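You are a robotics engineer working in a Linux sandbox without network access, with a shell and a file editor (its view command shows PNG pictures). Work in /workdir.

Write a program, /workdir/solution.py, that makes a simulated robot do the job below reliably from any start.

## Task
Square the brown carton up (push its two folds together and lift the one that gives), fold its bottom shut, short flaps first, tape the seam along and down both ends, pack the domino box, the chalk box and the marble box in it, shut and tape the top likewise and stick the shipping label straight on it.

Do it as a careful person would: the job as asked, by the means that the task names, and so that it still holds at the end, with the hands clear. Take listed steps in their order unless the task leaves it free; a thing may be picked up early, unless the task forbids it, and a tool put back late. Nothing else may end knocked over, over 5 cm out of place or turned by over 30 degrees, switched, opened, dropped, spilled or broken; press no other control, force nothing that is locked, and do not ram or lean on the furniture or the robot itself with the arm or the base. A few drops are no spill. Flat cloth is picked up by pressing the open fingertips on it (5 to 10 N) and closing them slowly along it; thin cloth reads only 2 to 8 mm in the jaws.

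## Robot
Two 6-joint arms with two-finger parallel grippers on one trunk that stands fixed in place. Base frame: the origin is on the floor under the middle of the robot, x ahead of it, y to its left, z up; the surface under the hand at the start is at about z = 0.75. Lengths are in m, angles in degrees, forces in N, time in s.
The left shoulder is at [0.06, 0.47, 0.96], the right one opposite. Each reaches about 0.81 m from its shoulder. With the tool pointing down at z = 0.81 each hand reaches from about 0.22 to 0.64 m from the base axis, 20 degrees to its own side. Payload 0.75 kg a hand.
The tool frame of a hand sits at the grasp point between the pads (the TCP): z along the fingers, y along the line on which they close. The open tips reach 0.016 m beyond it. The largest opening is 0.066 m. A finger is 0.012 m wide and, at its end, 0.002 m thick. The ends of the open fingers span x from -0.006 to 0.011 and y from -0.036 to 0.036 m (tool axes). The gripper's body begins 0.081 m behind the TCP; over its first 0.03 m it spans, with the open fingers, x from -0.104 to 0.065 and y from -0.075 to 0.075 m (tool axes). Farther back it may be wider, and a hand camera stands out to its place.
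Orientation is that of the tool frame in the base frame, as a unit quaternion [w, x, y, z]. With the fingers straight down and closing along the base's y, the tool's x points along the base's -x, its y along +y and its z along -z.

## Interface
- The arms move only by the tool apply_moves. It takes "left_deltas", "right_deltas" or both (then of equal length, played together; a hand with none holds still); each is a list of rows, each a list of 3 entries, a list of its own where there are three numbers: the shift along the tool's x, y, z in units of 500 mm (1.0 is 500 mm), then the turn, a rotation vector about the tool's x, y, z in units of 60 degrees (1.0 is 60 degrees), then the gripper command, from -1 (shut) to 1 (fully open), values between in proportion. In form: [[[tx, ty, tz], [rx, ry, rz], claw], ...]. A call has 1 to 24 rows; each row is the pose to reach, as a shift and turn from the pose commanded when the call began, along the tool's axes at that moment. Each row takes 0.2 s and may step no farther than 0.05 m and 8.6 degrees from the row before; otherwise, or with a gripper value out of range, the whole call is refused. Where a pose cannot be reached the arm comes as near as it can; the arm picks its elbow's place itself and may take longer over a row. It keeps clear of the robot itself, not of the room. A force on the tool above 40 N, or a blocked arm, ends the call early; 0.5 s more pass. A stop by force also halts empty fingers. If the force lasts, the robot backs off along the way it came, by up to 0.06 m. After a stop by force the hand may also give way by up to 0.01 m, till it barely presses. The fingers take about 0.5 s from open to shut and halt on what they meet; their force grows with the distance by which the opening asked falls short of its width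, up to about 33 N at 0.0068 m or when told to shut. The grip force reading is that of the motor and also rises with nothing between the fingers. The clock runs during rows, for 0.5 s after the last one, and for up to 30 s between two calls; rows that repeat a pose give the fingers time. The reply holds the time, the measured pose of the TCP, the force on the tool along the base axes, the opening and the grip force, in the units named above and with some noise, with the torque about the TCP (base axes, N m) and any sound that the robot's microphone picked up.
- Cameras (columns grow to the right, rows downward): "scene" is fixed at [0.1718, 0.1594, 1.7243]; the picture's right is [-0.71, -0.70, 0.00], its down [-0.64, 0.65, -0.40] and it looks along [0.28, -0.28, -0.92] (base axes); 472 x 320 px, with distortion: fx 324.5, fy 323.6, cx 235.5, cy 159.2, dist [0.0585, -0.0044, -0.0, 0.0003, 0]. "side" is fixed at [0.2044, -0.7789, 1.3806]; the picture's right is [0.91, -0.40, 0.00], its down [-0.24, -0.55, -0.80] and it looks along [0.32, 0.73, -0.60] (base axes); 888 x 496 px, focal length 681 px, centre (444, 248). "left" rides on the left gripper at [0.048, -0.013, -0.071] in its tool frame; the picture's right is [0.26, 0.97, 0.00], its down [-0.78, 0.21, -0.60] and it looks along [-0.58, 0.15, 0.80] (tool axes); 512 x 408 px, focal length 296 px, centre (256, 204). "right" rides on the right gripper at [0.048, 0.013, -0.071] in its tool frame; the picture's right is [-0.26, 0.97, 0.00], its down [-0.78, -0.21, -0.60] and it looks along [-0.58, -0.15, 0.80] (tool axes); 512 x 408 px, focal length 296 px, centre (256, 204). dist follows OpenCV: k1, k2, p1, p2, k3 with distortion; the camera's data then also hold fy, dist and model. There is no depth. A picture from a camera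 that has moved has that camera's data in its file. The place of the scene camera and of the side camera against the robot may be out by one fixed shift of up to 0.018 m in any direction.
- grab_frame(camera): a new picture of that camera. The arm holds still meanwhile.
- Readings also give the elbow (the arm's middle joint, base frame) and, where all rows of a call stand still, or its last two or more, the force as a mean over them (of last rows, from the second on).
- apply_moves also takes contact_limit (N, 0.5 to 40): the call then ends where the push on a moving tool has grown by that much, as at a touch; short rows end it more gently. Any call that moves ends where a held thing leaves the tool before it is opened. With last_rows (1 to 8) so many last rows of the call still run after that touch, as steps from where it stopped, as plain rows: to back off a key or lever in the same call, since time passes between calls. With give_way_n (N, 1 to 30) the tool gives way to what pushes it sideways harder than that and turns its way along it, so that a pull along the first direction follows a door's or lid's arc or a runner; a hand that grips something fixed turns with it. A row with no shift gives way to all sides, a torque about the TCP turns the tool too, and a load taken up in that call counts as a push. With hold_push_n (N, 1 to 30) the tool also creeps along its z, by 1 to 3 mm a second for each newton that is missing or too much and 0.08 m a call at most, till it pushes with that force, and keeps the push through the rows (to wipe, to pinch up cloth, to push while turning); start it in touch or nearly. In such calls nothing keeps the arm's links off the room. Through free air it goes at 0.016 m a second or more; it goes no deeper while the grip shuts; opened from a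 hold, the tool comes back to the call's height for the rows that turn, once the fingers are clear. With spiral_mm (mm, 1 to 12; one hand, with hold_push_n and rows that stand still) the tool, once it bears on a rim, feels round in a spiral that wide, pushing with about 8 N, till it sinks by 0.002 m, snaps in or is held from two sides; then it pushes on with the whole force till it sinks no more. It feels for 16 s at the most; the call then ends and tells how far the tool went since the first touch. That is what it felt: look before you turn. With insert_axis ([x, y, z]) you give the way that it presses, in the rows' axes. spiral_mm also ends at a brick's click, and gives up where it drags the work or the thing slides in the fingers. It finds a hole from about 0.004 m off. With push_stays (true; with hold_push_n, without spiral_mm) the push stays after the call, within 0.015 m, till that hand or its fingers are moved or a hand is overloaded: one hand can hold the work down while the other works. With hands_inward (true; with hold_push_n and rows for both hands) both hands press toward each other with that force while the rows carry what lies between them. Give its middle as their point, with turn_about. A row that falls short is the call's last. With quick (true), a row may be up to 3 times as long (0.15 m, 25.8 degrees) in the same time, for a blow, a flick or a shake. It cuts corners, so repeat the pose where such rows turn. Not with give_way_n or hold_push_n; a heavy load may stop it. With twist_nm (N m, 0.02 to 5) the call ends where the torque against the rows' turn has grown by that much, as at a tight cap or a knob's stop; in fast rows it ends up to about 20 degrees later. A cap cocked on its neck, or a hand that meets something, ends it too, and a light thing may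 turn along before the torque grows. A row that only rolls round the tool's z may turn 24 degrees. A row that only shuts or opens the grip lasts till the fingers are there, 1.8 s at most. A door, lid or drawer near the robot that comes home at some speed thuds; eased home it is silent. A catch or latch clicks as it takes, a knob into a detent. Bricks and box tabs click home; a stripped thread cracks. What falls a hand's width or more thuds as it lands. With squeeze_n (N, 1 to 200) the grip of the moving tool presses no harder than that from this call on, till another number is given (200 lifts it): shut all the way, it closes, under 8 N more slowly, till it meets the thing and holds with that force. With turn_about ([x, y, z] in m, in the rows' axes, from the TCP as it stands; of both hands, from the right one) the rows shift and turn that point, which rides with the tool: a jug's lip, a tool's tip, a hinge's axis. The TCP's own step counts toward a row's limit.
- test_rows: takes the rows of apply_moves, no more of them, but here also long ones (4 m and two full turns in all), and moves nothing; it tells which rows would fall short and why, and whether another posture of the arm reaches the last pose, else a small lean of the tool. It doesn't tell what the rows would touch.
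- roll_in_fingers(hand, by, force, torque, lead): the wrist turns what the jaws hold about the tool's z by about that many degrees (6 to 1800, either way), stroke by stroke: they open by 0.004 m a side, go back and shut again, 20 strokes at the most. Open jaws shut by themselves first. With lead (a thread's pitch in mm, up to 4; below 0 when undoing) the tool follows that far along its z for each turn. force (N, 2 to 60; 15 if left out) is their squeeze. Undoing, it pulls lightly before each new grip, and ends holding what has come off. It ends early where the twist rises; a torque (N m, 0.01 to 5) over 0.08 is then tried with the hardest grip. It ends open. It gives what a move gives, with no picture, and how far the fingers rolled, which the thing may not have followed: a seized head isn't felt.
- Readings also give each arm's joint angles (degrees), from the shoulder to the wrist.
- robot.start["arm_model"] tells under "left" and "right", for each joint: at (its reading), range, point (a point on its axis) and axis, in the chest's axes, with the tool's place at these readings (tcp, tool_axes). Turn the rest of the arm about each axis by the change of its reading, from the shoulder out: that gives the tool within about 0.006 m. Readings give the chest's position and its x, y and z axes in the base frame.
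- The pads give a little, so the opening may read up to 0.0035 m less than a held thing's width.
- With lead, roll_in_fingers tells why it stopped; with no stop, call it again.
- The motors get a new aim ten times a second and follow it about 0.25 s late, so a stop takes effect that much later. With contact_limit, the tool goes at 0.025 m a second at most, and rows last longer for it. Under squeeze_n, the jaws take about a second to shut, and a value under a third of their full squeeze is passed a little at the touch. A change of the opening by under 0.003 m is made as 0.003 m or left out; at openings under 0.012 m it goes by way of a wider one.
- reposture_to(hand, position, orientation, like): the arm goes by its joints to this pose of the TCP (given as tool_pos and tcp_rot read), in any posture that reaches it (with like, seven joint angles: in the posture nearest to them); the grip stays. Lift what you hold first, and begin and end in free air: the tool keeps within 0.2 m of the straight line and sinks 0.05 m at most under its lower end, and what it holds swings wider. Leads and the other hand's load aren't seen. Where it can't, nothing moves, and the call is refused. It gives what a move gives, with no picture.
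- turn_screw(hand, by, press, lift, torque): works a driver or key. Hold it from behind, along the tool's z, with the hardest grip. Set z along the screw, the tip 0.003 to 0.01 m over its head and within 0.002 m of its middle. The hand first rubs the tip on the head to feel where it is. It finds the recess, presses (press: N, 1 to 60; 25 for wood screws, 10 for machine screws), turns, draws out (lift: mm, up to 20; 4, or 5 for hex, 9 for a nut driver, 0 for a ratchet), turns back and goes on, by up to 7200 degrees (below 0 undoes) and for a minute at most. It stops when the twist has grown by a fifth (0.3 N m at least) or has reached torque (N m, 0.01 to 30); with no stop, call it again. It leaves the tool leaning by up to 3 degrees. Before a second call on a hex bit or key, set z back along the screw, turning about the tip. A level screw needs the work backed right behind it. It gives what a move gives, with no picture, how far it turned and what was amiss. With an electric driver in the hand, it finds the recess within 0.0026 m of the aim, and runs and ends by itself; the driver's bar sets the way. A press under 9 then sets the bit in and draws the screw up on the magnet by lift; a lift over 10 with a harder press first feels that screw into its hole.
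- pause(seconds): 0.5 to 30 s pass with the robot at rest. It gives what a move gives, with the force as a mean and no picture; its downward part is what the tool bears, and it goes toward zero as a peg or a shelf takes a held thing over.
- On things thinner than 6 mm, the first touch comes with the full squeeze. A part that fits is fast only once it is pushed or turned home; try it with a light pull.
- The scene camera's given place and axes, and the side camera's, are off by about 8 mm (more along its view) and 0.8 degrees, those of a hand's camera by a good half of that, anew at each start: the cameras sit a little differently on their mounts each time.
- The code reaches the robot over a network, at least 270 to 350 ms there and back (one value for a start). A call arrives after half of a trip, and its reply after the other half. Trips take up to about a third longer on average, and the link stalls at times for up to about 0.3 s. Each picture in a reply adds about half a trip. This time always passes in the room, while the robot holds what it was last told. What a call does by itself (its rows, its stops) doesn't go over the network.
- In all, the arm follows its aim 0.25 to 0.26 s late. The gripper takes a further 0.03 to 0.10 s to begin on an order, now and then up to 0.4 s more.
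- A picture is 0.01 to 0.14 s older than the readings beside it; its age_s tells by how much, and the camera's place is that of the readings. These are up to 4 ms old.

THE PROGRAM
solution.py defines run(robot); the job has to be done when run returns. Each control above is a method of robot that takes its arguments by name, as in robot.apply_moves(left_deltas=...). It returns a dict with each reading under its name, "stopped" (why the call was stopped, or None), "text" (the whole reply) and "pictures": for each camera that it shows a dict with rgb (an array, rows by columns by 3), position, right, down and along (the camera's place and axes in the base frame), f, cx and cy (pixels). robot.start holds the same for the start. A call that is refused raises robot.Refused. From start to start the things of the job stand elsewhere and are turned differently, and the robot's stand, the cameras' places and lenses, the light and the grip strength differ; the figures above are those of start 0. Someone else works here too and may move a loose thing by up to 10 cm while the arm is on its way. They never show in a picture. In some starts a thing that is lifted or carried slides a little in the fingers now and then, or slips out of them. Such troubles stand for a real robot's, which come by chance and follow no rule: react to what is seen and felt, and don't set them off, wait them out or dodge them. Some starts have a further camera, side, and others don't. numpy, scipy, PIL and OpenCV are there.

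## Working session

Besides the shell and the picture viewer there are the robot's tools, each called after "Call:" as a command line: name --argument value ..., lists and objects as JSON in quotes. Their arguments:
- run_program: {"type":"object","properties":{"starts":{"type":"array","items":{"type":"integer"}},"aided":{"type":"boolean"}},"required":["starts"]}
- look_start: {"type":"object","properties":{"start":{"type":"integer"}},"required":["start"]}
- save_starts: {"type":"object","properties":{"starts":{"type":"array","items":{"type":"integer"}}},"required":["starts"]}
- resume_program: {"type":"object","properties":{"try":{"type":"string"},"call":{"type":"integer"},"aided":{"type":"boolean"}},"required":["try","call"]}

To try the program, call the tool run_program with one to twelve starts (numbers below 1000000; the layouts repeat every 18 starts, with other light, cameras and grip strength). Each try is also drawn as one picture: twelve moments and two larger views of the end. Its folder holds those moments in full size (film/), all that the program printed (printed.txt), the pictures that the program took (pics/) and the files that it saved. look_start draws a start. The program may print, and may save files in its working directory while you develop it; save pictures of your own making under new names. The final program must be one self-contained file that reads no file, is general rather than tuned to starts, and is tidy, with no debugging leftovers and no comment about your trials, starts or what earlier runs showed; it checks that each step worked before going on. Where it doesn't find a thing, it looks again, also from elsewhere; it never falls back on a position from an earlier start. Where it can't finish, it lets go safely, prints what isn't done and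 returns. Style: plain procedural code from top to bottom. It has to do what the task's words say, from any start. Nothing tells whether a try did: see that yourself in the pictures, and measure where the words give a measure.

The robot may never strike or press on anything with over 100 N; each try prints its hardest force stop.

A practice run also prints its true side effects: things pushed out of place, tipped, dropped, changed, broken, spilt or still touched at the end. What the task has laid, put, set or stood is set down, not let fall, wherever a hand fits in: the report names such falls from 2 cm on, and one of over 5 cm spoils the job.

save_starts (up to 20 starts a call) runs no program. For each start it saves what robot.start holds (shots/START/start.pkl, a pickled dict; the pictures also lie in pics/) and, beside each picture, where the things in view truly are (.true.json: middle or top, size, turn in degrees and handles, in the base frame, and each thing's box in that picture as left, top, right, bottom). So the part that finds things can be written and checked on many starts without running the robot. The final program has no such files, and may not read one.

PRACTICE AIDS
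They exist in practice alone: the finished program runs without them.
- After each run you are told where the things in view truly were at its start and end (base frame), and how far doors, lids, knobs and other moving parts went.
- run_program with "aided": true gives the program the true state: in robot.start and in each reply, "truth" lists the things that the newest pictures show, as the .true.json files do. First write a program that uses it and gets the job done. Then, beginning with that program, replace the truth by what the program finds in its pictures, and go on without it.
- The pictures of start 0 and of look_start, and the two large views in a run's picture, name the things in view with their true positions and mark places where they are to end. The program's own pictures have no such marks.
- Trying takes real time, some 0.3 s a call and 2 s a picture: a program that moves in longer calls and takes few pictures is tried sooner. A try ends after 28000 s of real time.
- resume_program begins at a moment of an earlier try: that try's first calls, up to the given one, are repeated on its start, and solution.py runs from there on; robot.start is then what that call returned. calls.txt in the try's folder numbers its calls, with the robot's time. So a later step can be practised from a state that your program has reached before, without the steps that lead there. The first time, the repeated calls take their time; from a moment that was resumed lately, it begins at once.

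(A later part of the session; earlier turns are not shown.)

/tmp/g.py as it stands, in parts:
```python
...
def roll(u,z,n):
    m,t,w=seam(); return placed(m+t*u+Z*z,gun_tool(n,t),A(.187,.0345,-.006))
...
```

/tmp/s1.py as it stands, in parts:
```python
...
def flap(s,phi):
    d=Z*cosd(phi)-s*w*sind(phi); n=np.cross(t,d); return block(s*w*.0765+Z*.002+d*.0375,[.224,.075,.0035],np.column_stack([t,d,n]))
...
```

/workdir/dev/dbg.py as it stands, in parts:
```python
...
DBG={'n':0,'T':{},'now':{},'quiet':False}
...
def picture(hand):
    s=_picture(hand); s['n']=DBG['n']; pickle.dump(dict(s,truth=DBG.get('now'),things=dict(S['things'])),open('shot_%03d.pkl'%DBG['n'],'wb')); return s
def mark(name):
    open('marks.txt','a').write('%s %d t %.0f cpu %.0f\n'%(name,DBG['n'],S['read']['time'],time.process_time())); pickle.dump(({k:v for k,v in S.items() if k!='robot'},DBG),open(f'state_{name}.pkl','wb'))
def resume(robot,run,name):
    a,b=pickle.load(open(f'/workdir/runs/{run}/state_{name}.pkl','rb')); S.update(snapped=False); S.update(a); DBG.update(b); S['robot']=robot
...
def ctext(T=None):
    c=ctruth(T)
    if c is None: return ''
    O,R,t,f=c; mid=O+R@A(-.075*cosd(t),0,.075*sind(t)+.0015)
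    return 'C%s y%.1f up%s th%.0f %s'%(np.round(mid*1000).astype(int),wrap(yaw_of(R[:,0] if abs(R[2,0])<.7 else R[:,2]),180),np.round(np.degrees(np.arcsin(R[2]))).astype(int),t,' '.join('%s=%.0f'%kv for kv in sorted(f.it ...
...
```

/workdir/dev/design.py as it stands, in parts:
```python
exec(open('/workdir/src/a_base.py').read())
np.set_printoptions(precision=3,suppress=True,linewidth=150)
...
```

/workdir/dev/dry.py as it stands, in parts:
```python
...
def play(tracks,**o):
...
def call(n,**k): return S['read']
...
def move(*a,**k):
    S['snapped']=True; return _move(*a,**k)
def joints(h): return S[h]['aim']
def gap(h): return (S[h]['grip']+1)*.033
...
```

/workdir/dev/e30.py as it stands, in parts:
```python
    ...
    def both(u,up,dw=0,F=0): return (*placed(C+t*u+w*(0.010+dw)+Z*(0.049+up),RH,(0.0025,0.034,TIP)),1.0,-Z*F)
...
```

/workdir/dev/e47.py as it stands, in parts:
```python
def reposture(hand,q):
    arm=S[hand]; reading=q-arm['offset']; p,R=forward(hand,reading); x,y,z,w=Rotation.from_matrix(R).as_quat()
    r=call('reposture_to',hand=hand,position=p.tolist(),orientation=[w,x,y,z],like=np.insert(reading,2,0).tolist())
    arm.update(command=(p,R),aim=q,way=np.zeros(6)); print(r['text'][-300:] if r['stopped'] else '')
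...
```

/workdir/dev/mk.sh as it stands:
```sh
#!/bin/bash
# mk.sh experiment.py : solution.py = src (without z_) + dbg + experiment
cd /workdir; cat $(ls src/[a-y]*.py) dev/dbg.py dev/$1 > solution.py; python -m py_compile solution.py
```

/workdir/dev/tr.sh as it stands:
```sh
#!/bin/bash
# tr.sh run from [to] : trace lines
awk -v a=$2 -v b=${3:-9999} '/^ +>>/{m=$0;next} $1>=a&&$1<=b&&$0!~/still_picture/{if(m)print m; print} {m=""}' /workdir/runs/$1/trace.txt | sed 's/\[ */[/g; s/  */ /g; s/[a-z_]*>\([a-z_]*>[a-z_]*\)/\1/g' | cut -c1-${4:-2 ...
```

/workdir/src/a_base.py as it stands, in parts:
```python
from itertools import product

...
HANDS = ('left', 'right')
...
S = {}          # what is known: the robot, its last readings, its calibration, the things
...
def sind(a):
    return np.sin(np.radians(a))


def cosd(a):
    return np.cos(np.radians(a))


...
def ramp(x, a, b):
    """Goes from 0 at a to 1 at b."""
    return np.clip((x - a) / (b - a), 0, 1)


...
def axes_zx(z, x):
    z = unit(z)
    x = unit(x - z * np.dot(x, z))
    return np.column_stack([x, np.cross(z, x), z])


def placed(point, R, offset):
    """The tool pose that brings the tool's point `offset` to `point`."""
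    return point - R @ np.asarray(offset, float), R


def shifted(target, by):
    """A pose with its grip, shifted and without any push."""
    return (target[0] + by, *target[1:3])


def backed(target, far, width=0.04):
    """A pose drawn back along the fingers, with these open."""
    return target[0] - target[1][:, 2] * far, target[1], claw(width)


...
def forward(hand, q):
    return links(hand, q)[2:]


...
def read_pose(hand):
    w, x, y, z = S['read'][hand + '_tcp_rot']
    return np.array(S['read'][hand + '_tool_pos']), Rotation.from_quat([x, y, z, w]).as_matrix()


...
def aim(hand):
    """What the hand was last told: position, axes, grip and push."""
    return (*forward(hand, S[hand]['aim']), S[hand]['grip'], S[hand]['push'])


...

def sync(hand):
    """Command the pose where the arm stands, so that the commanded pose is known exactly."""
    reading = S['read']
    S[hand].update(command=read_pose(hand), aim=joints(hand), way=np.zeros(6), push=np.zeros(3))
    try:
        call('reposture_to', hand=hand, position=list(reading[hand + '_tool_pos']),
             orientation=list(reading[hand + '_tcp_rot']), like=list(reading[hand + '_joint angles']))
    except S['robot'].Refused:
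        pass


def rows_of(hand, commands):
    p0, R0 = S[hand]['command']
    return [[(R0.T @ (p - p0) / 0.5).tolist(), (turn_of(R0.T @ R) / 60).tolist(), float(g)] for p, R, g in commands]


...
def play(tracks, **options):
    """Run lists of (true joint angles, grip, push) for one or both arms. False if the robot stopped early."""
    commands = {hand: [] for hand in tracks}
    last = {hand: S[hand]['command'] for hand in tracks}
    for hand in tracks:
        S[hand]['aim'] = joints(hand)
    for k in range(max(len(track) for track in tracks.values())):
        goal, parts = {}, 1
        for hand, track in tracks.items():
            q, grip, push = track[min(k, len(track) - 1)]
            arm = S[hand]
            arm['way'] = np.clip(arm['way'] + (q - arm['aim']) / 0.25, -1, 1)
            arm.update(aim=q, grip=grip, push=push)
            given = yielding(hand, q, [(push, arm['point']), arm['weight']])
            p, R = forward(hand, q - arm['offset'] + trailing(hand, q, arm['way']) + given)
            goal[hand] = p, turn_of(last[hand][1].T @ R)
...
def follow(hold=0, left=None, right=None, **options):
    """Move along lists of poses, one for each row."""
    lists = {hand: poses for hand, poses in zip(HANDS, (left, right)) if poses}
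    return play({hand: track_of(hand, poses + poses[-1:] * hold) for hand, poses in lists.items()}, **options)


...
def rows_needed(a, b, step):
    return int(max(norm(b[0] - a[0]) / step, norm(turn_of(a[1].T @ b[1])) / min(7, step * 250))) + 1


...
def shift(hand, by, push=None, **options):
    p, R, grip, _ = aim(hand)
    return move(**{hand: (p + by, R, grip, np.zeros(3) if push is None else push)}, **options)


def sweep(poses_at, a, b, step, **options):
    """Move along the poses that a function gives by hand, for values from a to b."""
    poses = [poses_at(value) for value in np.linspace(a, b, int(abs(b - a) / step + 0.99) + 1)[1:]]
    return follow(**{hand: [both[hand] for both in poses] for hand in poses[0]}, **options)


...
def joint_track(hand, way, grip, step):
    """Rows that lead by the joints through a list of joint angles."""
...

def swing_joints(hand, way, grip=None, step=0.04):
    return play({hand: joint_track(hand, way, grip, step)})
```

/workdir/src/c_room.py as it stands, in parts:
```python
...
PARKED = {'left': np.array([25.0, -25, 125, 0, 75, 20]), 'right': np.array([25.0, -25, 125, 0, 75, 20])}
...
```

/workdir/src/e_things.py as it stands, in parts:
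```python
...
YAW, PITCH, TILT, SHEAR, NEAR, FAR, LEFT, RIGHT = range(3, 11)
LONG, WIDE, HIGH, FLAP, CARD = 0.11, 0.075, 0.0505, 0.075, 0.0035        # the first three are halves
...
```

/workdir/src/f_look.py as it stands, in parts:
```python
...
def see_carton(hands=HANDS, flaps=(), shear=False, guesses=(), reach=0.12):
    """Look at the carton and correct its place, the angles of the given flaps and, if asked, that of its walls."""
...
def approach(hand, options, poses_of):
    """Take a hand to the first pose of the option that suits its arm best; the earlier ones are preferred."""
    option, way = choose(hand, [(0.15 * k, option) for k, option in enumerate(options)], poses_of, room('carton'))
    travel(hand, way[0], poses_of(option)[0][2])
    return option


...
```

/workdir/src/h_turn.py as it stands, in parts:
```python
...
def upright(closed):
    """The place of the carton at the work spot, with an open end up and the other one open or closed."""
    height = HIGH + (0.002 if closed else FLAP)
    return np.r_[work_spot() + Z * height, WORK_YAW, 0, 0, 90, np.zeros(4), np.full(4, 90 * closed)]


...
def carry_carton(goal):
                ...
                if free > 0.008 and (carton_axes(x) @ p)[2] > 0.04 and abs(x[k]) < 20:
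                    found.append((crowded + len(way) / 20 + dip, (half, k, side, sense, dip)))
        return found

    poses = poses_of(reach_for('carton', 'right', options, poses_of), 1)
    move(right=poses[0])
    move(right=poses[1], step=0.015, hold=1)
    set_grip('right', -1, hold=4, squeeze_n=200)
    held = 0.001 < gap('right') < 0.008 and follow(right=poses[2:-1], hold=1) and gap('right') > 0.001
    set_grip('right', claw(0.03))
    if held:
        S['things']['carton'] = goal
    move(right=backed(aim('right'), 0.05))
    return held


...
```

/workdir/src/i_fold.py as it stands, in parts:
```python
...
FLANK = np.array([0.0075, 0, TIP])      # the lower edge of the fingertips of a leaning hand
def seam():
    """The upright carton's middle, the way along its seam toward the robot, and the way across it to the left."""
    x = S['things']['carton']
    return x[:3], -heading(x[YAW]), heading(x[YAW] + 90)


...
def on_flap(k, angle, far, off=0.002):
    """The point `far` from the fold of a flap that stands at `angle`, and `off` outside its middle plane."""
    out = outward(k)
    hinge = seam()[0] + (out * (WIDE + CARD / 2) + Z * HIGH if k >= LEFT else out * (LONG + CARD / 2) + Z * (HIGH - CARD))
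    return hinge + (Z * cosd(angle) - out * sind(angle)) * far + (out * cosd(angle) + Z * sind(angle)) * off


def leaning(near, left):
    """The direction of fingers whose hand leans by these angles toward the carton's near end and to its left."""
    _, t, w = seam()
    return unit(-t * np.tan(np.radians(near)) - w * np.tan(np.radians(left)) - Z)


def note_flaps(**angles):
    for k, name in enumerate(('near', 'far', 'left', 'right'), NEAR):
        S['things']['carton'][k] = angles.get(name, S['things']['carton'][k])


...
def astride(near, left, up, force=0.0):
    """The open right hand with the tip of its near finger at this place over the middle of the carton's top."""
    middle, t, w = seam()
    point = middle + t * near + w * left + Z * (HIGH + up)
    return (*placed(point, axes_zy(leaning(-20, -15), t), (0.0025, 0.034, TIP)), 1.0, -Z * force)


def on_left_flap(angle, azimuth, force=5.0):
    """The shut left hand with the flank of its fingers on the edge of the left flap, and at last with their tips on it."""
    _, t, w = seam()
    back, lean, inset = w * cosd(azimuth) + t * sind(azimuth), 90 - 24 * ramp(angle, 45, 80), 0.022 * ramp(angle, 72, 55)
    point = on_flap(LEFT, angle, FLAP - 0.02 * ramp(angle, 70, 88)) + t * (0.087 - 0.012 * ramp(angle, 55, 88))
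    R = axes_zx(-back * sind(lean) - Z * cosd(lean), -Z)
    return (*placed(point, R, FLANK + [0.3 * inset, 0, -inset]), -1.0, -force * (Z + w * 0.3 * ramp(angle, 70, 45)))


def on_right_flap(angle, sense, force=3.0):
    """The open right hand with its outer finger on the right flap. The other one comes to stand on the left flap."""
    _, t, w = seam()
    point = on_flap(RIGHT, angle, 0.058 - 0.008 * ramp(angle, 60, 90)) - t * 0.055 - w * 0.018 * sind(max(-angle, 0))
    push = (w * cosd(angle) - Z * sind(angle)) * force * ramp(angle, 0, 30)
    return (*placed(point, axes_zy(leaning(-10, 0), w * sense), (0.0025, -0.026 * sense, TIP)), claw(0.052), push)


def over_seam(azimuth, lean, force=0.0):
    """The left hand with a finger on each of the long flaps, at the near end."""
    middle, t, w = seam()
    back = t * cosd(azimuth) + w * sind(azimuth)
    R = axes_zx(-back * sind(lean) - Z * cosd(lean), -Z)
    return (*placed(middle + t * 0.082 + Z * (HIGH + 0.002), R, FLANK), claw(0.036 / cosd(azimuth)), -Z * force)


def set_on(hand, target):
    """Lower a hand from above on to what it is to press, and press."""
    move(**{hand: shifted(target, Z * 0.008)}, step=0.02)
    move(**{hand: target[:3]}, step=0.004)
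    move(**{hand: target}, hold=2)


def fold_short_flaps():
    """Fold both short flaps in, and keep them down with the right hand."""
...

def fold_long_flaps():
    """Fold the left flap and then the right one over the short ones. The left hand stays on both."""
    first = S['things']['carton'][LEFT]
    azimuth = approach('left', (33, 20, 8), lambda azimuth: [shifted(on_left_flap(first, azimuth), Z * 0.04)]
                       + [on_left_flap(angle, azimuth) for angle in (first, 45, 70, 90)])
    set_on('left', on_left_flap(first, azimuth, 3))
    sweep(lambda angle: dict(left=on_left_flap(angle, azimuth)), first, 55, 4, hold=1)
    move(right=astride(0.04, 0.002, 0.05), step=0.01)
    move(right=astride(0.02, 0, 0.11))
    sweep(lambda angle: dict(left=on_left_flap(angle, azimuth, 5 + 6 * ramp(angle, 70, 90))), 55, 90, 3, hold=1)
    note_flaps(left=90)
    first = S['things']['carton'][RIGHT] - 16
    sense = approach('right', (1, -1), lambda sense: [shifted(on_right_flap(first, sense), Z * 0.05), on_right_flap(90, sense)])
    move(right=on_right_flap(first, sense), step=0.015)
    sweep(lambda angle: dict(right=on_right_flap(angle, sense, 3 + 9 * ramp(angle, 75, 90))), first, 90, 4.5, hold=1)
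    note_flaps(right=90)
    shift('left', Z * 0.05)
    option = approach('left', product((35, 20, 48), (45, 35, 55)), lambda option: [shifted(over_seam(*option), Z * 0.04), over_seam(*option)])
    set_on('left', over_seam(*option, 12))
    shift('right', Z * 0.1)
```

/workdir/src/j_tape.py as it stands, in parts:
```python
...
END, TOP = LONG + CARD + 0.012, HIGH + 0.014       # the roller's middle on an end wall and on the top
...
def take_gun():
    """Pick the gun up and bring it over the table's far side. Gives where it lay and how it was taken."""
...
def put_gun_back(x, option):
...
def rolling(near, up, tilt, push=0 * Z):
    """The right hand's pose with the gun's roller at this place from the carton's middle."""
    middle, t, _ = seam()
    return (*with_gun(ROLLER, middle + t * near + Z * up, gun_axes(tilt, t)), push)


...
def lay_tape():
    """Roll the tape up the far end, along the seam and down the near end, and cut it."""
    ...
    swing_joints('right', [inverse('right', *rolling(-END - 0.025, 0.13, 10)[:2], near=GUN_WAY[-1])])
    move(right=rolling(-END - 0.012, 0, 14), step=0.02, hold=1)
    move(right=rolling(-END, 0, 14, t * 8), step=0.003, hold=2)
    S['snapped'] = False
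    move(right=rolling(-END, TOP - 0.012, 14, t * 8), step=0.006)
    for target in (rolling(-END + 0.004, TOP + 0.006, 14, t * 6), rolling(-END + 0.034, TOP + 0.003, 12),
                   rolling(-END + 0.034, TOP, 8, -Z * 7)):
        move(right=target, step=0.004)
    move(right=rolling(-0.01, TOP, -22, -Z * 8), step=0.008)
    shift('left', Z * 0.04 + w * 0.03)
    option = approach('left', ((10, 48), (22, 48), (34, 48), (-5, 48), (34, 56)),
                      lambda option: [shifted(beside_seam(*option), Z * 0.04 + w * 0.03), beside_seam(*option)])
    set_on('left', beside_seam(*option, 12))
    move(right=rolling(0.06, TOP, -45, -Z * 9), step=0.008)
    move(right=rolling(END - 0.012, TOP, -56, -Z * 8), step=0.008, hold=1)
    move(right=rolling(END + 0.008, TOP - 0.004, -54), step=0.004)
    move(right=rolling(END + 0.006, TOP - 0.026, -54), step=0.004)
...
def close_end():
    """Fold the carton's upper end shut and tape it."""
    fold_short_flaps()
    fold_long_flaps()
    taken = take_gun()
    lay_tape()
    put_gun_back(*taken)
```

```bash
cd /workdir && cat dev/dry.py dev/mocks.py dev/u.py dev/e40.py dev/e41.py dev/e42.py; cat dev/all.txt
```

```text
# dry.py eN.py run:mark [run:mark ...] [-v] : runs stages() of an experiment on a kinematic mock
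import sys,os,traceback,builtins
exec(open('/workdir/dev/u.py').read())
os.makedirs('/tmp/dry',exist_ok=True); os.chdir('/tmp/dry')
exec(open('/workdir/dev/dbg.py').read()); exec(open('/workdir/dev/'+sys.argv[1]).read())
V='-v' in sys.argv; say=builtins.print
def where(): return '>'.join('%s:%d'%(x.name,x.lineno) for x in traceback.extract_stack()[:-2] if x.filename=='<string>' and x.name not in('<module>','follow','move','sweep','shift','swing_joints','stages','travel','move_exactly'))
def play(tracks,**o):
    worst={}; q5=99; lim=99; parts={n:shape_at(n)[1] for n in S['things'] if n!='carton' and n not in IGNORE}; parts['trunk']=TRUNK
    for k in range(max(map(len,tracks.values()))):
        for h,tr in tracks.items(): S[h]['aim'],S[h]['grip'],S[h]['push']=tr[min(k,len(tr)-1)]
        B={h:body(h,S[h]['aim'],S[h]['grip']) for h in HANDS}
        for h in tracks:
            q=S[h]['aim']; q5=min(q5,abs(q[4])); lim=min(lim,(q-LIMITS[:,0]).min(),(LIMITS[:,1]-q).min(),q[2]-20)
            for n,b in parts.items(): worst[h[0]+':'+n]=min(worst.get(h[0]+':'+n,9),clearance(B[h],b))
        worst['arms']=min(worst.get('arms',9),apart(*B.values()))
    DBG['t']=DBG.get('t',0)+max(map(len,tracks.values()))*.2+1
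    bad=' '.join('%s=%.0f'%(k,v*1000) for k,v in worst.items() if v<0.012)+(' q5=%.0f'%q5 if q5<17 and 'travel' not in str(traceback.extract_stack()) else '')+(' lim=%.0f'%lim if lim<6 else '')
    flip=len(tracks)==1 and 'swing_joints' in str(traceback.extract_stack()) and q5<17
    if flip and not V and bad.strip().startswith('q5'): return True
    if 'worst' in DBG:
        for k,v in [(k,v*1000) for k,v in worst.items()]+[('q5',99 if flip else q5),('lim',lim)]:
            if v<DBG['worst'].get(k,(25,))[0]: DBG['worst'][k]=(v,where().split('>')[-1])
    elif bad.strip() or V: say('   ',where(),bad,[np.round(S[h]['aim']).astype(int).tolist() for h in tracks])
    return True
IGNORE=set()
def call(n,**k): return S['read']
_move=move
def move(*a,**k):
    S['snapped']=True; return _move(*a,**k)
def joints(h): return S[h]['aim']
def gap(h): return (S[h]['grip']+1)*.033
def sync(h): pass
def picture(h): return None
def see_carton_again(shots): pass
def see_carton(hands=HANDS,*a,**k):
    for hand in hands: look(hand,S['things']['carton'][:3]+Z*.03,0.34,35,unit([-0.3,-SIDE[hand],0]))
def locate(name,shots): return True
rep=side=scene=mark=lambda *a,**k:None
if os.path.exists('/workdir/dev/mocks.py'): exec(open('/workdir/dev/mocks.py').read())
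for arg in sys.argv[2:]:
    if arg[0]=='-': continue
    r,m=arg.split(':'); S.clear(); state(r,m); DBG['t']=0; t0=time.process_time(); say(r)
    try: stages(); say('    ok, robot time %.0f cpu %.0f'%(DBG['t'],time.process_time()-t0))
    except Failed as e: say('    FAILED',[(x.name,x.lineno) for x in traceback.extract_tb(e.__traceback__)][2:],e)
def still_there(name,hands): return True
_gap=gap
def gap(h): return _gap(h) if S[h]['grip']>-1 or sys._getframe(1).f_code.co_name in('body','situated') else 0.02 if 'gun' not in S['things'] else 0.05 if 'item' in str(traceback.extract_stack()) else 0.003
import os,sys
for f in sorted(os.listdir('/workdir/src')):
    if f.endswith('.py') and f[0]!='z': exec(open('/workdir/src/'+f).read())
import pickle,glob
np.set_printoptions(precision=4, suppress=True, linewidth=170)
def A(*v): return np.array(v,float)
def shots_of(run): return [pickle.load(open(f,'rb')) for f in sorted(glob.glob(f'/workdir/runs/{run}/shot_*.pkl'))]
def state(run,name):
    a,b=pickle.load(open(f'/workdir/runs/{run}/state_{name}.pkl','rb')); S.update(a); return b
def rect(s,O,a,b,na,nb,res):
    i,j=np.meshgrid(np.arange(na),np.arange(nb)); m=project(s,O+i[...,None]*res*a+j[...,None]*res*b).astype(np.float32)
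    return cv2.remap(s['rgb'],m[...,0],m[...,1],cv2.INTER_CUBIC)
def save(ims,cols=None,name='a'):
    cols=cols or len(ims); H=max(i.shape[0] for i in ims); W=max(i.shape[1] for i in ims); M=np.zeros(((len(ims)+cols-1)//cols*H,cols*W,3),np.uint8)
    for k,i in enumerate(ims):
        if i.ndim==2: i=np.dstack([i]*3)
        M[k//cols*H:k//cols*H+i.shape[0],k%cols*W:k%cols*W+i.shape[1]]=i
    cv2.imwrite(f'/workdir/v/{name}.png',M[:,:,::-1])
import json
def layout(k):
    T={}
    for f in sorted(glob.glob(f'/workdir/shots/{k}/pics/*.true.json')):
        for t in json.load(open(f))['things']: T.setdefault(t['name'],t)
    return T
def draw(shot,shapes,others=(),scale=1.0,mask=True):
    im=shot['rgb'].copy()
    if mask: im[free_view(shot)==0]//=2
    im=cv2.resize(im,None,fx=scale,fy=scale,interpolation=cv2.INTER_CUBIC)
    for sh,col in zip(shapes,[(255,0,255),(0,255,255),(255,255,0),(0,0,255)]*5):
        for a,b in (project(shot,sh[0][in_sight(shot,sh,others)])+.5)*scale-.5:
            if max(abs(a).max(),abs(b).max())<3000: cv2.line(im,tuple((a*16).astype(int)),tuple(((a+(b-a)*.5)*16).astype(int)),col,1,cv2.LINE_AA,4)
    return im
def finger_masks(s):
    p,R=s['tool']; f=FINGER+[0,s['gap']/2,0]; return [p+f@R.T,p+(f*[1,-1,1])@R.T]
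def run(robot):
    resume(robot,'055_start1','back'); C,t,w=seam()
    P0=C+t*0.055+Z*0.035; P1=A(.47,-.13,0); h0=yaw_of(t)
    corners=np.array([t*a+Z*b for a in(-.1685,.0585) for b in(-.1605,.017)])
    def hands(P,a,out,F,w):
        RL=turn(w*a)@axes_zx(-w,-Z); RR=axes_zx(w*cosd(8)-Z*sind(8),-Z)
        return dict(left=(*placed(P+w*(0.0785+out),RL,(0.002,0,TIP+0.001)),1.0,-w*F),right=(*placed(P-w*(0.0785+out),RR,(0.002,0,TIP+0.001)),-1.0,w*F))
    def at(a,lift,out=0,F=9):
        P=P0+(P1-P0)*a/90; P[2]=0.75+lift-(corners@turn(w*a).T)[:,2].min(); return hands(P,a,out,F,turn(Z*(180-h0)*a/90)@w)
    for h in HANDS: goto(h,raised(at(0,0,0.03,0)[h],Z*0.1),*[at(a,0.02)[h] for a in range(0,91,15)])
    move(**at(0,0,0.02,0)); move(**at(0,0,0,0),step=0.006); move(**at(0,0),step=0.0006,hold=1); show('squeeze'); carton()
    move(**at(0,0.02),step=0.005); carton()
    for a in(0,30,60): arcs(lambda a:at(a,0.02),a,a+30,5); show(a+30); carton(); side()
    move(**at(90,-0.002),step=0.005,hold=1); show('down'); carton()
    move(**at(90,-0.002,0.003,0),step=0.001); move(**at(90,0,0.03,0)); carton(); mark('end')
    if real() and abs(cframe()[1][2,0])<0.95: return
    t,w=-X,Y
    for h in HANDS: shift(h,Z*0.13-SIDE[h]*w*0.03)
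    swing(left=(A(.36,.2,1.1),axes_zx(-Z-Y*0.4,-X)))
    C2=cframe()[0] if real() else P1+t*0.035+Z*.8635
    z=(-t*cosd(25)+w*sind(25)); R=axes_zy(z*cosd(8)-Z*sind(8),-Z); R0=axes_zy(z,-Z); rel=t*0.104+Z*0.112
    t1=heading(165); T1=turn(Z*(165-yaw_of(t)))@turn(w*90); C1=A(.41,-.16,.75+.0525)
    box=np.array([t*a+w*b+Z*c for a in(-.0525,.1255) for b in(-.0785,.0785) for c in(-.1135,.1135)])
    path=[(C2+rel+Z*0.03*f,R0) for f in(.3,.65,1)]
    for f in np.linspace(0,1,18)[1:]:
        T=turn(turn_of(T1)*f); c=C2+(C1-C2)*f; c[2]=.78-(box@T.T)[:,2].min(); path.append((c+T@rel,T@R0))
    p=C2+rel
    goto('right',(p-z*0.05+Z*0.06,R,claw(0.04)),*path)
    move(right=(p-z*0.05,R)); move(right=(p,R),step=0.015,hold=1); set_grip('right',-1,hold=4); show('pinched','r'); carton()
    follow(right=path[:10]); carton(); side(); follow(right=path[10:]); carton()
    move(right=(C1+T1@rel-Z*0.001,T1@R0),step=0.008,hold=1); carton()
    set_grip('right',claw(0.03)); shift('right',Z*0.08); carton(); side(); qs(); mark('up')
def run(robot):
    resume(robot,'057_start1','up'); C,t,w=seam()
    def flare(h,phi):
        out=-SIDE[h]*w; back=unit(out+t*(0.6 if h=='left' else 0.3)); R=axes_zx(-back*sind(48)-Z*cosd(48),-Z); s=0.022
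        at=on_flap(C+out*0.0765+Z*0.0505+t*0.01,-out,phi,0.075,0.002)+Z*0.006*ramp(-phi,0,12)
        return (*placed(at,R,(0.008+0.3*s,0,TIP-s)),-1.0,(-Z*4+out*2*(1-ramp(phi,45,70)))*ramp(phi,-5,22))
    P=lambda phi:{h:flare(h,phi) for h in HANDS}
    shift('right',Z*0.05)
    for h in HANDS: goto(h,raised(flare(h,-10),Z*0.05),*[flare(h,k) for k in range(0,91,15)])
    move(**P(-10),step=0.012); carton()
    arcs(P,-10,40,5,hold=1); show('40'); carton(); side()
    arcs(P,40,85,5,hold=1); show('85'); carton(); side()
    arcs(lambda phi:{h:flare(h,phi)[:3] for h in HANDS},85,30,6); move(**{h:raised(flare(h,30),Z*0.07) for h in HANDS}); carton(); mark('flared')
    if real() and max(flaps().get('ft',-50),flaps().get('bat',-50))>-20: return
    C,t,w=seam()
    items=[(A(.273,.247,.79),-98,.034,0.030,0,0.007,0.005),(A(.361,.214,.784),-91,.028,0.033,0,0.041,0.0),(A(.375,.323,.801),-87,.045,-0.071,25,0.007,0)]
    M=A(.245,.04,.75); park=(A(.33,-.33,1.05),DOWN,1.0); swing(right=park)
    for k,(top,yaw,H,u,lean,floor,off) in enumerate(items):
        M=A(.30,.03,.75) if lean else A(.255,.04,.75); R=axes_zx(-Z,-heading(yaw)); p=top+Z*(TIP-0.016); RM=axes_zx(-Z,-X)
        goto('left',(p+Z*0.07,R,1.0),*between((p,R),(M+Z*H,RM),5)); move(left=(p,R),step=0.015,hold=1); set_grip('left',-1,hold=6,squeeze_n=12); show('grip','l')
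        shift('left',Z*0.05,step=0.02); move(left=(M+Z*(H+0.05),RM)); move(left=(M+Z*(H-0.001),RM),step=0.012,hold=1); set_grip('left',1.0); shift('left',Z*0.08); swing(left=(A(.3,.3,.98),DOWN))
        name=['domino box','chalk box','marble box'][k]
        it=DBG['now'].get(name); print(it and (it['centre'],it['yaw'])); c=A(*it['centre'][:2],.75) if it and real() else M
        R=axes_zx(-Z*cosd(lean)+X*sind(lean),-X); G=placed(c+Z*(H-0.012)+X*off,R,(0.002,0,TIP))
        T=turn(Z*(yaw_of(t)-180)); base=C-Z*0.0525; at=lambda u,z: placed(base+t*u+Z*(z+H-0.012),T@R,(0.002,0,TIP))
        goto('right',(G[0]+Z*0.15,R,1.0),G,at(u,0.2),at(u,floor)); move(right=G,step=0.02,hold=1); set_grip('right',-1,hold=6,squeeze_n=12); show('grip','r')
        shift('right',Z*0.19); u0=0.018 if lean==0 else -0.05; move(right=at(u0,0.19)); picture('right'); move(right=at(u0,0.075),step=0.015,hold=1); show('in','r'); carton()
        move(right=at(u,0.07),step=0.005); move(right=at(u,floor-0.002),step=0.008,hold=1); show('down','r'); side()
        set_grip('right',claw(gap('right')+0.011) if real() else 1.0,hold=3); move(right=at((u+u0)/2,0.08),step=0.012); move(right=at(u0,0.2)); picture('right'); carton()
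        it=DBG['now'].get(name)
        if it: print(name,np.round(A(t,w,Z)@(it['centre']-base)*1000),it['yaw'],it['tilt'])
        swing(right=park)
    scene(); mark('packed')
def run(robot):
    resume(robot,'058_start1','packed'); C,t,w=seam()
    L=A(.487,.228,.831); f=heading(-5); s=np.cross(Z,f)
    goto('left',look_pose('left',L-f*0.02+Z*0.15,L-f*0.0,f)); picture('left')
    goto('left',look_pose('left',L-f*0.14+Z*0.075,L-f*0.03,Z)); picture('left')
    def grip(d,up,pitch,g):
        R=axes_zy(f*cosd(pitch)-Z*sind(pitch),Z); return (*placed(L+f*(-0.057+d)+Z*up,R,(0.002,0,TIP)),g)
    def lab(tag):
        print(tag,np.round(pose('left')[0]*1000),S['read']['left_wrist_force'],gap('left'),[{k:v for k,v in x.items() if k in('name','centre','yaw','tilt','size')} for n,x in DBG['now'].items() if 'label' in n and 'feeder' not in n])
    g=claw(0.035)
    goto('left',grip(-0.03,0.03,25,g),grip(0.012,0,25,g)); move(left=grip(-0.015,0.002,22,g),hold=1); picture('left'); move(left=grip(0.014,-0.003,22,g),step=0.008,hold=1); lab('at'); picture('left'); side()
    set_grip('left',-1,hold=4,squeeze_n=200); lab('shut'); picture('left'); mark('pinched')
    for k in range(3):
        move(left=grip(0.014-0.01*(k+1),0.015*(k+1),22,-1),step=0.005,hold=1); lab(k); picture('left'); side()
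    move(left=grip(-0.06,0.08,22,-1),step=0.008,hold=1); lab('free'); picture('left'); side(); mark('peeled')
009_start0:survey 009_start1:survey 060_start2:survey 060_start3:survey 060_start4:survey 060_start5:survey 060_start6:survey 009_start7:survey 060_start8:survey
```

```bash
cd /workdir && for r in 063_start0 063_start1 063_start2 064_start2 051_start1; do echo $r $(stat -c '%y' runs/$r/* | sort | sed -n '1p;$p' | cut -c12-19); tail -1 runs/$r/calls.txt | cut -c1-100; cat runs/$r/marks.txt | tr '\n' ';'; echo; done; ls runs | tail -30 | tr '\n' ' '; df -h /workdir | tail -1
```

```text
063_start0 00:00:00 13:20:49
98 230.5 s grab_frame
survey 38 t 54 cpu 23;
063_start1 00:00:00 13:19:22
77 157.8 s grab_frame
survey 38 t 52 cpu 19;
063_start2 00:00:00 13:21:05
113 265.2 s apply_moves
survey 38 t 53 cpu 19;square 65 t 140 cpu 28;
064_start2 00:00:00 13:50:54
153 359.3 s apply_moves
stand 84 t 188 cpu 5;short 94 t 214 cpu 5;folded 116 t 266 cpu 6;gun 128 t 297 cpu 6;
051_start1 00:00:00 09:30:16
136 248.7 s grab_frame

049_start1 050_start1 051_start1 052_start1 053_start1 054_start1 055_start1 056_start1 057_start1 058_start1 059_start1 060_start2 060_start3 060_start4 060_start5 060_start6 060_start8 061_start0 061_start1 061_start4 061_start5 062_start0 062_start1 062_start2 062_start4 063_start0 063_start1 063_start2 064_start2 065_start2 /dev/vda        252G  3.4G   78G   5% /cat: runs/051_start1/marks.txt: No such file or directory
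```

```bash
cd /workdir && bash dev/tr.sh 064_start2 84 128 230
```

```text
85 t=192 approach>travel R [485 -179 1042] e[0 -1 -1] F[-8 -5 -4] g66.1 | C[383 -154 876] y-22.0 up[0 -90 0] th85 
86 t=198 approach>travel L [265 -63 1041] e[13 19 -9] F[0 2 3] g0.0 | C[383 -154 876] y-22.0 up[0 -90 0] th85 
87 t=200 approach>travel L [251 -82 1049] e[-1 0 -1] F[0 4 -1] g0.0 | C[383 -154 876] y-22.0 up[0 -90 0] th85 
88 t=201 fold_short_flaps L [270 -89 1000] e[0 0 0] F[1 -2 3] g0.0 R [483 -179 1005] e[-2 0 2] F[10 6 1] g66.1 | C[383 -154 876] y-22.0 up[0 -90 0] th85 
89 t=207 fold_short_flaps>sweep L [329 -111 951] e[6 0 10] F[3 -4 7] g0.0 R [422 -154 956] e[0 1 8] F[1 2 5] g65.9 | C[384 -155 876] y-23.6 up[0 -90 0] th87 bat=2 lbo=86 rbo=90
90 t=208 fold_short_flaps>sweep L [323 -110 940] e[0 1 -1] F[3 -9 6] g0.0 R [422 -155 946] e[0 0 -2] F[1 2 6] g65.9 | C[383 -156 876] y-23.6 up[0 -90 0] th87 lbo=101 rbo=100
91 t=210 fold_short_flaps R [402 -146 940] e[0 -1 1] F[8 5 2] g65.9 | C[382 -156 876] y-23.6 up[0 -90 0] th87 lbo=102 rbo=99
92 t=212 fold_short_flaps R [383 -144 920] e[-1 -1 -3] F[7 5 2] g65.9 | C[382 -156 876] y-23.6 up[0 -90 0] th87 lbo=103 rbo=102
93 t=214 fold_short_flaps>shift L [256 -84 1029] e[-2 0 -1] F[2 -11 1] g0.0 | C[382 -156 876] y-23.6 up[0 -90 0] th87 lbo=102 rbo=101
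95 t=220 approach>travel L [337 -57 1065] e[-1 -1 3] F[1 -2 2] g0.0 | C[382 -156 876] y-23.6 up[0 -90 0] th87 lbo=102 rbo=101
96 t=222 fold_long_flaps>set_on L [338 -56 1032] e[0 -1 2] F[0 -1 3] g0.0 | C[382 -156 876] y-23.6 up[0 -90 0] th87 lbo=102 rbo=100
97 t=223 fold_long_flaps>set_on L [338 -55 1023] e[0 0 1] F[1 -2 2] g0.0 | C[382 -156 876] y-23.6 up[0 -90 0] th87 lbo=102 rbo=100
98 t=224 fold_long_flaps>set_on L [338 -55 1022] e[0 0 0] F[0 1 7] g0.0 | C[382 -156 876] y-23.6 up[0 -90 0] th87 lbo=101 rbo=100
99 t=228 fold_long_flaps>sweep L [314 -116 992] e[1 0 1] F[-2 8 8] g0.0 | C[384 -157 876] y-22.8 up[0 -90 0] th87 babo=52 lbo=102 rbo=100
100 t=231 fold_long_flaps R [388 -153 988] e[1 0 0] F[0 0 -5] g66.1 | C[402 -161 896] y-18.5 up[-12 -78 0] th87 babo=51 lbo=85 rbo=89
101 t=232 fold_long_flaps R [405 -162 1047] e[0 0 -1] F[-7 -5 -4] g66.1 | C[402 -161 896] y-18.5 up[-12 -78 0] th87 babo=52 lbo=85 rbo=89
102 t=236 fold_long_flaps>sweep L [318 -100 949] e[-10 -3 0] F[-5 -2 17] g0.0 | C[400 -133 904] y-23.0 up[-14 -74 -7] th87 babo=90 bat=11 lbo=98 rbo=90
103 t=239 approach>travel R [418 -245 1055] e[0 0 1] F[-7 -4 -4] g52.0 | C[410 -177 881] y-39.7 up[-2 -88 0] th88 babo=46 lbo=84 rbo=88
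104 t=241 fold_long_flaps R [418 -245 1005] e[0 0 1] F[4 2 6] g51.8 | C[408 -180 876] y-42.1 up[0 -90 0] th88 babo=46 fbo=-4 lbo=84 rbo=89
105 t=247 fold_long_flaps>sweep R [443 -178 948] e[-1 1 -2] F[7 4 20] g51.8 | C[408 -179 876] y-42.0 up[0 -90 0] th87 babo=90 lbo=90 rbo=90
106 t=248 fold_long_flaps>sweep R [443 -178 948] e[-1 1 -2] F[6 4 20] g51.8 | C[408 -179 876] y-42.0 up[0 -90 0] th87 babo=90 lbo=90 rbo=90
107 t=249 fold_long_flaps>shift L [327 -95 937] e[-1 1 -61] F[4 -7 -22] g0.0 | C[408 -181 882] y-42.0 up[1 -87 -3] th87 babo=90 bat=-4 lbo=90 rbo=90
 > ["left hand out of reach, approached as far as the arm can: row 10 (row 10: the arm can't take that pose from this posture; short by 0.015 m and 5.0 degrees)"] [[74, 32, 74, -61, -2, 56], [34, 29, 68, 8, 87, 55]]
108 t=253 approach>travel L [247 -195 1040] e[-63 -74 49] F[1 -3 -2] g43.9 | C[332 -224 915] y11.1 up[35 -55 1] th87 babo=41 lbo=83 rbo=88
109 t=255 approach>travel>sync | C[331 -224 915] y11.0 up[35 -55 1] th87 babo=41 lbo=83 rbo=88
110 t=256 approach>travel>sync | C[331 -224 915] y11.0 up[35 -55 1] th87 babo=41 lbo=83 rbo=88
111 t=261 approach>travel L [308 -121 992] e[-2 0 0] F[-3 7 -1] g43.9 | C[373 -209 876] y-23.3 up[0 -90 0] th87 babo=41 lbo=83 rbo=88
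112 t=262 fold_long_flaps>set_on L [310 -120 962] e[1 1 2] F[0 -2 3] g43.9 | C[374 -209 876] y-23.5 up[0 -90 0] th87 babo=41 lbo=83 rbo=88
113 t=263 fold_long_flaps>set_on L [312 -121 959] e[2 0 7] F[1 -1 5] g44.1 | C[373 -211 876] y-23.4 up[0 -90 0] th87 babo=42 lbo=83 rbo=88
114 t=265 fold_long_flaps>set_on L [312 -118 946] e[3 3 -5] F[0 4 17] g44.3 | C[374 -215 876] y-21.5 up[0 -90 0] th87 babo=40 bat=-2 lbo=83 rbo=88
115 t=266 fold_long_flaps>shift R [443 -179 1065] e[-1 0 14] F[0 -1 -1] g52.0 | C[374 -215 877] y-21.4 up[0 -90 0] th87 babo=34 bat=-2 lbo=82 rbo=88
117 t=272 reach_for>travel R [390 -561 894] e[6 4 9] F[7 -2 -1] g49.0 | C[374 -215 876] y-21.4 up[0 -90 0] th87 babo=35 bat=-2 lbo=82 rbo=88
120 t=275 take_gun R [388 -560 893] e[4 4 9] F[-1 0 1] g49.0 | C[374 -215 876] y-21.4 up[0 -90 0] th87 babo=36 bat=-2 lbo=82 rbo=88
121 t=277 take_gun R [396 -556 794] e[12 8 9] F[2 0 3] g49.0 | C[374 -215 876] y-21.4 up[0 -90 0] th87 babo=36 bat=-2 lbo=82 rbo=88 G piv4 inp-0 tool[167 38 19] carton[-309 -249 -92]
122 t=280 take_gun>set_grip R [395 -556 794] e[11 8 9] F[3 1 3] g22.0 | C[374 -215 876] y-21.4 up[0 -90 0] th87 babo=36 bat=-2 lbo=82 rbo=88 G piv3 inp2 tool[165 39 19] carton[-309 -253 -93]
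123 t=284 take_gun R [435 -541 905] e[5 2 9] F[0 0 -3] g21.8 | C[374 -215 876] y-21.4 up[0 -90 0] th87 babo=36 bat=-2 lbo=82 rbo=88 G piv4 inp0 tool[170 39 17] carton[-311 -251 -82]
124 t=286 take_gun R [411 -538 1020] e[0 -1 11] F[6 -4 -8] g21.8 | C[374 -215 876] y-21.4 up[0 -90 0] th87 babo=37 bat=-3 ft=2 lbo=82 rbo=88 G piv4 inp0 tool[169 39 17] carton[-307 -255 64]
125 t=291 take_gun R [499 -432 1125] e[-10 -90 -128] F[0 -1 -7] g21.8 | C[374 -215 876] y-21.4 up[0 -90 0] th87 babo=37 bat=-3 ft=2 lbo=82 rbo=88 G piv5 inp-0 tool[174 28 17] carton[-152 -11 343]
 > ["right hand out of reach, approached as far as the arm can: row 18 (row 18: the arm can't take that pose from this posture; short by 0.017 m and 5.0 degrees)"] [[70, 34, 73, -18, 31, 26], [-2, -14, 102, 27, 2, -25]]
126 t=296 take_gun R [543 -482 1280] e[34 -140 26] F[2 2 -8] g21.8 | C[374 -215 876] y-21.4 up[0 -90 0] th87 babo=37 bat=-3 ft=2 lbo=82 rbo=88 G piv5 inp0 tool[176 35 15] carton[-258 -141 229]
127 t=297 take_gun>sync | C[374 -215 876] y-21.4 up[0 -90 0] th87 babo=37 bat=-3 ft=2 lbo=82 rbo=88 G piv5 inp-0 tool[178 34 15] carton[-258 -141 221]
```

```bash
cd /workdir && python - <<'E'
import re
def sub(f,a,b):
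    s=open(f).read(); assert s.count(a)==1,(f,a,s.count(a)); open(f,'w').write(s.replace(a,b))
f='src/a_base.py'
s=open(f).read()
a=s.index('def sync(hand):'); b=s.index('def rows_of')
s=s[:a]+'''def reposture(hand, q, command):
    """Have the robot take an arm to the joint angles q, at which its tool reads as `command`."""
    call('reposture_to', hand=hand, position=command[0].tolist(), like=np.insert(q - S[hand]['offset'], 2, 0).tolist(),
         orientation=np.roll(Rotation.from_matrix(command[1]).as_quat(), 1).tolist())
    S[hand].update(command=command, aim=q, way=np.zeros(6), push=np.zeros(3))


def sync(hand):
    """Command the pose where the arm stands, so that the commanded pose is known exactly."""
    try:
        reposture(hand, joints(hand), read_pose(hand))
    except S['robot'].Refused:
        S[hand].update(command=read_pose(hand), aim=joints(hand), way=np.zeros(6), push=np.zeros(3))


'''+s[b:]
open(f,'w').write(s)
sub(f,'''            for hand in tracks:
                sync(hand)
            return False
''','''            pressing = {h: [(S[h]['aim'], S[h]['grip'], S[h]['push'])] for h in HANDS if h not in tracks and S[h]['push'].any()}
            for hand in HANDS:
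                sync(hand)
            if pressing:
                play(pressing)
            return False
''')
sub(f,'''def swing_joints(hand, way, grip=None, step=0.04):
    return play({hand: joint_track(hand, way, grip, step)})''','''def swing_joints(hand, way, grip=None, step=0.04):
    """Move by the joints through a list of joint angles. Rows cannot turn the wrist over, so the robot does that."""
    for flipped, part in groupby(way, lambda q: q[4] < 0):
        part = list(part)
        if flipped != (S[hand]['aim'][4] < 0):
            try:
                reposture(hand, part[0], forward(hand, part[0] - S[hand]['offset']))
            except S['robot'].Refused:
                return False
        if not play({hand: joint_track(hand, part, grip, step)}):
            return False
    return True


def carry(hand, poses):
    """Move along poses with something in the hand, going on after a stop. False if it has been lost."""
    for _ in range(3):
        if follow(**{hand: poses}, hold=1) or gap(hand) < 0.001:
            break
        poses = poses[int(np.argmin([rows_needed(aim(hand), target, 0.004) for target in poses])):]
    return gap(hand) >= 0.001''')
sub(f,'from itertools import product','from itertools import groupby, product')

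f='src/i_fold.py'
s=open(f).read()
a=s.index('def on_left_flap'); b=s.index('def on_right_flap')
s=s[:a]+'''def on_left_flap(angle, lean, force=2.0):
    """The shut left hand with its tips on the left flap."""
    _, t, w = seam()
    push = -(w * cosd(angle) + Z * sind(angle)) * force * ramp(angle, 0, 30)
    return (*placed(on_flap(LEFT, angle, 0.055) + t * 0.058, axes_zx(leaning(*lean), -Z), FLANK), -1.0, push)


'''+s[b:]
s=s.replace('middle + t * 0.082 + Z * (HIGH + 0.002), R, FLANK','middle + t * 0.062 + Z * (HIGH + 0.002), R, FLANK')
a=s.index('def fold_long_flaps')
s=s[:a]+'''def fold_long_flaps():
    """Fold the left flap and then the right one over the short ones. The left hand stays on both."""
    first = S['things']['carton'][LEFT] - 12
    lean = approach('left', product((35, 45, 22), (52, 60)), lambda lean: [backed(on_left_flap(first, lean), 0.05, 0)]
                    + [on_left_flap(angle, lean) for angle in (first, 45, 90)])
    move(left=on_left_flap(first, lean), step=0.015)
    sweep(lambda angle: dict(left=on_left_flap(angle, lean)), first, 40, 4.5, hold=1)
    move(right=astride(0.045, 0.002, 0.01), step=0.006)
    move(right=astride(0.03, -0.004, 0.06), step=0.012)
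    move(right=astride(0, -0.02, 0.12))
    sweep(lambda angle: dict(left=on_left_flap(angle, lean, 2 + 7 * ramp(angle, 75, 90))), 40, 90, 4.5, hold=1)
    note_flaps(left=90)
    first = S['things']['carton'][RIGHT] - 16
    sense = approach('right', (1, -1), lambda sense: [shifted(on_right_flap(first, sense), Z * 0.05), on_right_flap(90, sense)])
    move(right=on_right_flap(first, sense), step=0.015)
    sweep(lambda angle: dict(right=on_right_flap(angle, sense, 3 + 9 * ramp(angle, 75, 90))), first, 90, 4.5, hold=1)
    note_flaps(right=90)
    move(left=shifted(aim('left'), Z * 0.015), step=0.004)
    move(left=backed(aim('left'), 0.04, 0))
    option = approach('left', product((35, 20, 48), (45, 35, 55)), lambda option: [shifted(over_seam(*option), Z * 0.04), over_seam(*option)])
    set_on('left', over_seam(*option, 12))
    shift('right', Z * 0.015, step=0.004)
    shift('right', Z * 0.085)
'''
open(f,'w').write(s)
sub('src/j_tape.py',"move(right=rolling(-0.01, TOP, -22, -Z * 8), step=0.008)","move(right=rolling(-0.025, TOP, -20, -Z * 8), step=0.008)")
sub('src/h_turn.py',"follow(right=poses[2:-1], hold=1) and gap('right') > 0.001","carry('right', poses[2:-1])")
E
cat > dev/e48.py <<'E'
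def rep(tag):
    print(tag,DBG['n'],np.round(S['things']['carton'][:3]*1000),np.round(S['things']['carton'][3:11]),ctext()); mark(tag)
def stages():
    S['things']['carton']=upright(False)
    for h in HANDS: S[h]['aim']=PARKED[h]
    close_end()
    S['things']['carton']=upright(True); note_flaps(left=-25,right=-25)
    for h in HANDS: S[h]['aim']=PARKED[h]
    close_end()
E
sed -i 's/^def sync(h): pass/def sync(h): pass\ndef reposture(h,q,c): S[h]["aim"]=q/' dev/dry.py
python dev/dry.py e48.py $(cat dev/all.txt) 2>&1 | cut -c1-220
```

```text
009_start0
    close_end:124>lay_tape:115  q5=15 [[65, -25, 130, -11, -15, -14]]
    ok, robot time 363 cpu 3
009_start1
    close_end:124>lay_tape:115  q5=16 [[65, -24, 130, -11, -16, -15]]
    ok, robot time 363 cpu 3
060_start2
    close_end:124>lay_tape:115  q5=15 [[65, -25, 129, -12, -15, -14]]
    ok, robot time 363 cpu 3
060_start3
    close_end:124>lay_tape:115  q5=15 [[65, -25, 129, -11, -15, -14]]
    ok, robot time 363 cpu 3
060_start4
    close_end:124>lay_tape:115  q5=15 [[65, -25, 129, -12, -15, -14]]
    ok, robot time 362 cpu 3
060_start5
    close_end:124>lay_tape:115  q5=17 [[60, -23, 128, -28, -17, 1]]
    ok, robot time 359 cpu 3
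060_start6
    close_end:124>lay_tape:115  q5=15 [[65, -25, 129, -11, -15, -14]]
    ok, robot time 363 cpu 3
009_start7
    close_end:124>lay_tape:115  q5=15 [[65, -25, 129, -11, -15, -14]]
    ok, robot time 363 cpu 3
060_start8
    close_end:124>lay_tape:115  q5=15 [[65, -25, 130, -11, -15, -14]]
    ok, robot time 363 cpu 3
```

```bash
cd /workdir && cat > dev/e49.py <<'E'
def stages():
    fold_short_flaps(); rep('short')
    fold_long_flaps(); picture('right'); rep('folded')
    taken=take_gun(); S['taken']=taken; picture('right'); rep('gun')
    lay_tape(); rep('taped')
    put_gun_back(*taken); rep('back')
    see_carton(HANDS,(LEFT,RIGHT)); rep('seen')
def run(robot):
    resume(robot,'064_start2','stand')
    try: stages()
    except Failed as e: print('FAILED',e,[x.name for x in traceback.extract_tb(e.__traceback__)])
E
cat >> dev/dbg.py <<'E'
def rep(tag):
    print(tag,DBG['n'],np.round(S['things']['carton'][:3]*1000),np.round(S['things']['carton'][3:11]),ctext()); mark(tag)
def guarded(f):
    try: f()
    except Failed as e: print('FAILED',e,[(x.name,x.lineno) for x in traceback.extract_tb(e.__traceback__)][1:]); mark('failed')
E
bash dev/mk.sh e49.py
```

```text
(no output)
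```

Call:
resume_program --try "064_start2" --call 84 --aided true

```text
start 2: the program ran to its end; ended at 348 s after 67 calls; force stops 0; side effects: parcel gun is still touched; picture: runs/066_start2/film.png
truly, at the start (base frame, m): brown carton middle [0.44, -0.13, 0.752], turned -105.0 degrees; domino box middle [0.317, 0.127, 0.773], turned -94.0 degrees; brown carton inside top [0.397, -0.118, 0.828], turned -105.0 degrees; chalk box middle [0.407, 0.101, 0.77], turned -87.0 degrees; marble box middle [0.414, 0.21, 0.778], turned -83.0 degrees; shipping label middle [0.532, 0.123, 0.831], turned -91.0 degrees; brown carton front bottom flap middle [0.354, -0.106, 0.752], turned to 0.0 degrees (shut 90.0, open 0.0); brown carton left bottom flap middle [0.367, -0.073, 0.758], turned to 0.0 degrees (shut 90.0, open 0.0); brown carton back bottom flap middle [0.314, -0.251, 0.761], turned to 0.0 degrees (shut 90.0, open 0.0); brown carton left wall middle [0.449, -0.096, 0.758], turned to 2.0 degrees (shut 90.0, open 0.0); black packing board middle [0.433, 0.16, 0.753], turned -91.0 degrees; brown carton back wall middle [0.4, -0.274, 0.761], turned to 178.0 degrees (shut 90.0, open 0.0); brown carton left top flap middle [0.531, -0.118, 0.758], turned to 0.0 degrees (shut 90.0, open 0.0); brown carton front top flap middle [0.525, -0.153, 0.752], turned to 0.0 degrees (shut 90.0, open 0.0); label feeder middle [0.558, 0.123, 0.793], turned -91.0 degrees; brown carton back top flap middle [0.486, -0.298, 0.761], turned to 0.0 degrees (shut 90.0, open 0.0)
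truly, at the end (base frame, m): brown carton middle [0.446, -0.37, 0.756], turned 25.0 degrees; domino box middle [0.317, 0.127, 0.773], turned -94.0 degrees; brown carton inside top [0.465, -0.407, 0.834], turned 25.0 degrees; chalk box middle [0.407, 0.101, 0.77], turned -87.0 degrees; marble box middle [0.414, 0.21, 0.778], turned -83.0 degrees; shipping label middle [0.532, 0.123, 0.831], turned -91.0 degrees; red tape gun middle [0.215, -0.084, 1.031], turned -21.0 degrees; brown carton back top flap middle [0.406, -0.284, 0.904], turned to 1.5 degrees (shut 90.0, open 0.0); brown carton right top flap middle [0.511, -0.243, 0.827], turned to -0.2 degrees (shut 90.0, open 0.0); brown carton front top flap middle [0.409, -0.289, 0.753], turned to 2.1 degrees (shut 90.0, open 0.0); brown carton left top flap middle [0.308, -0.336, 0.83], turned to 0.6 degrees (shut 90.0, open 0.0); brown carton back wall middle [0.443, -0.364, 0.909], turned to 89.0 degrees (shut 90.0, open 0.0); brown carton right wall middle [0.546, -0.32, 0.831], turned to 91.0 degrees (shut 90.0, open 0.0); label feeder middle [0.558, 0.123, 0.793], turned -91.0 degrees; black packing board middle [0.433, 0.16, 0.753], turned -91.0 degrees; brown carton left wall middle [0.343, -0.414, 0.834], turned to 91.0 degrees (shut 90.0, open 0.0)
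truly, parts that move: brown carton front bottom flap turns from 90 (shut) to 0 (open) degrees: 0 at the start, -1 to 0.5 on the way, 0.5 at the end; brown carton left bottom flap turns from 90 (shut) to 0 (open) degrees: 0 at the start, 0 to 104.6 on the way, 59 at the end; brown carton back bottom flap turns from 90 (shut) to 0 (open) degrees: 0 at the start, -3 to 5.9 on the way, -1.3 at the end; brown carton left wall turns from 90 (shut) to 0 (open) degrees: 2 at the start, 2 to 91.8 on the way, 91 at the end; brown carton back wall turns from 90 (shut) to 0 (open) degrees: 178 at the start, 86.3 to 178 on the way, 89 at the end; brown carton left top flap turns from 90 (shut) to 0 (open) degrees: 0 at the start, 0 to 0.6 on the way, 0.6 at the end; brown carton front top flap turns from 90 (shut) to 0 (open) degrees: 0 at the start, 0 to 5.2 on the way, 2.1 at the end; brown carton back top flap turns from 90 (shut) to 0 (open) degrees: 0 at the start, 0 to 2.4 on the way, 1.5 at the end
short 93 [ 389. -156.  882.] [-22.   0.   0.  94.  90.  90.  -1.   2.] C[ 382 -156  876] y-23.6 up[  0 -90   0] th87 lbo=102 rbo=102
folded 113 [ 389. -156.  882.] [-22.   0.   0.  94.  90.  90.  90.  90.] C[ 403 -217  876] y15.1 up[  0 -90   0] th87 lbo=60 rbo=60
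gun 126 [ 389. -156.  882.] [-22.   0.   0.  94.  90.  90.  90.  90.] C[ 460 -374  832] y17.5 up[ 1 -2 88] th87 lbo=59
FAILED the tape is not cut ['run', 'stages', 'lay_tape', 'check']
```

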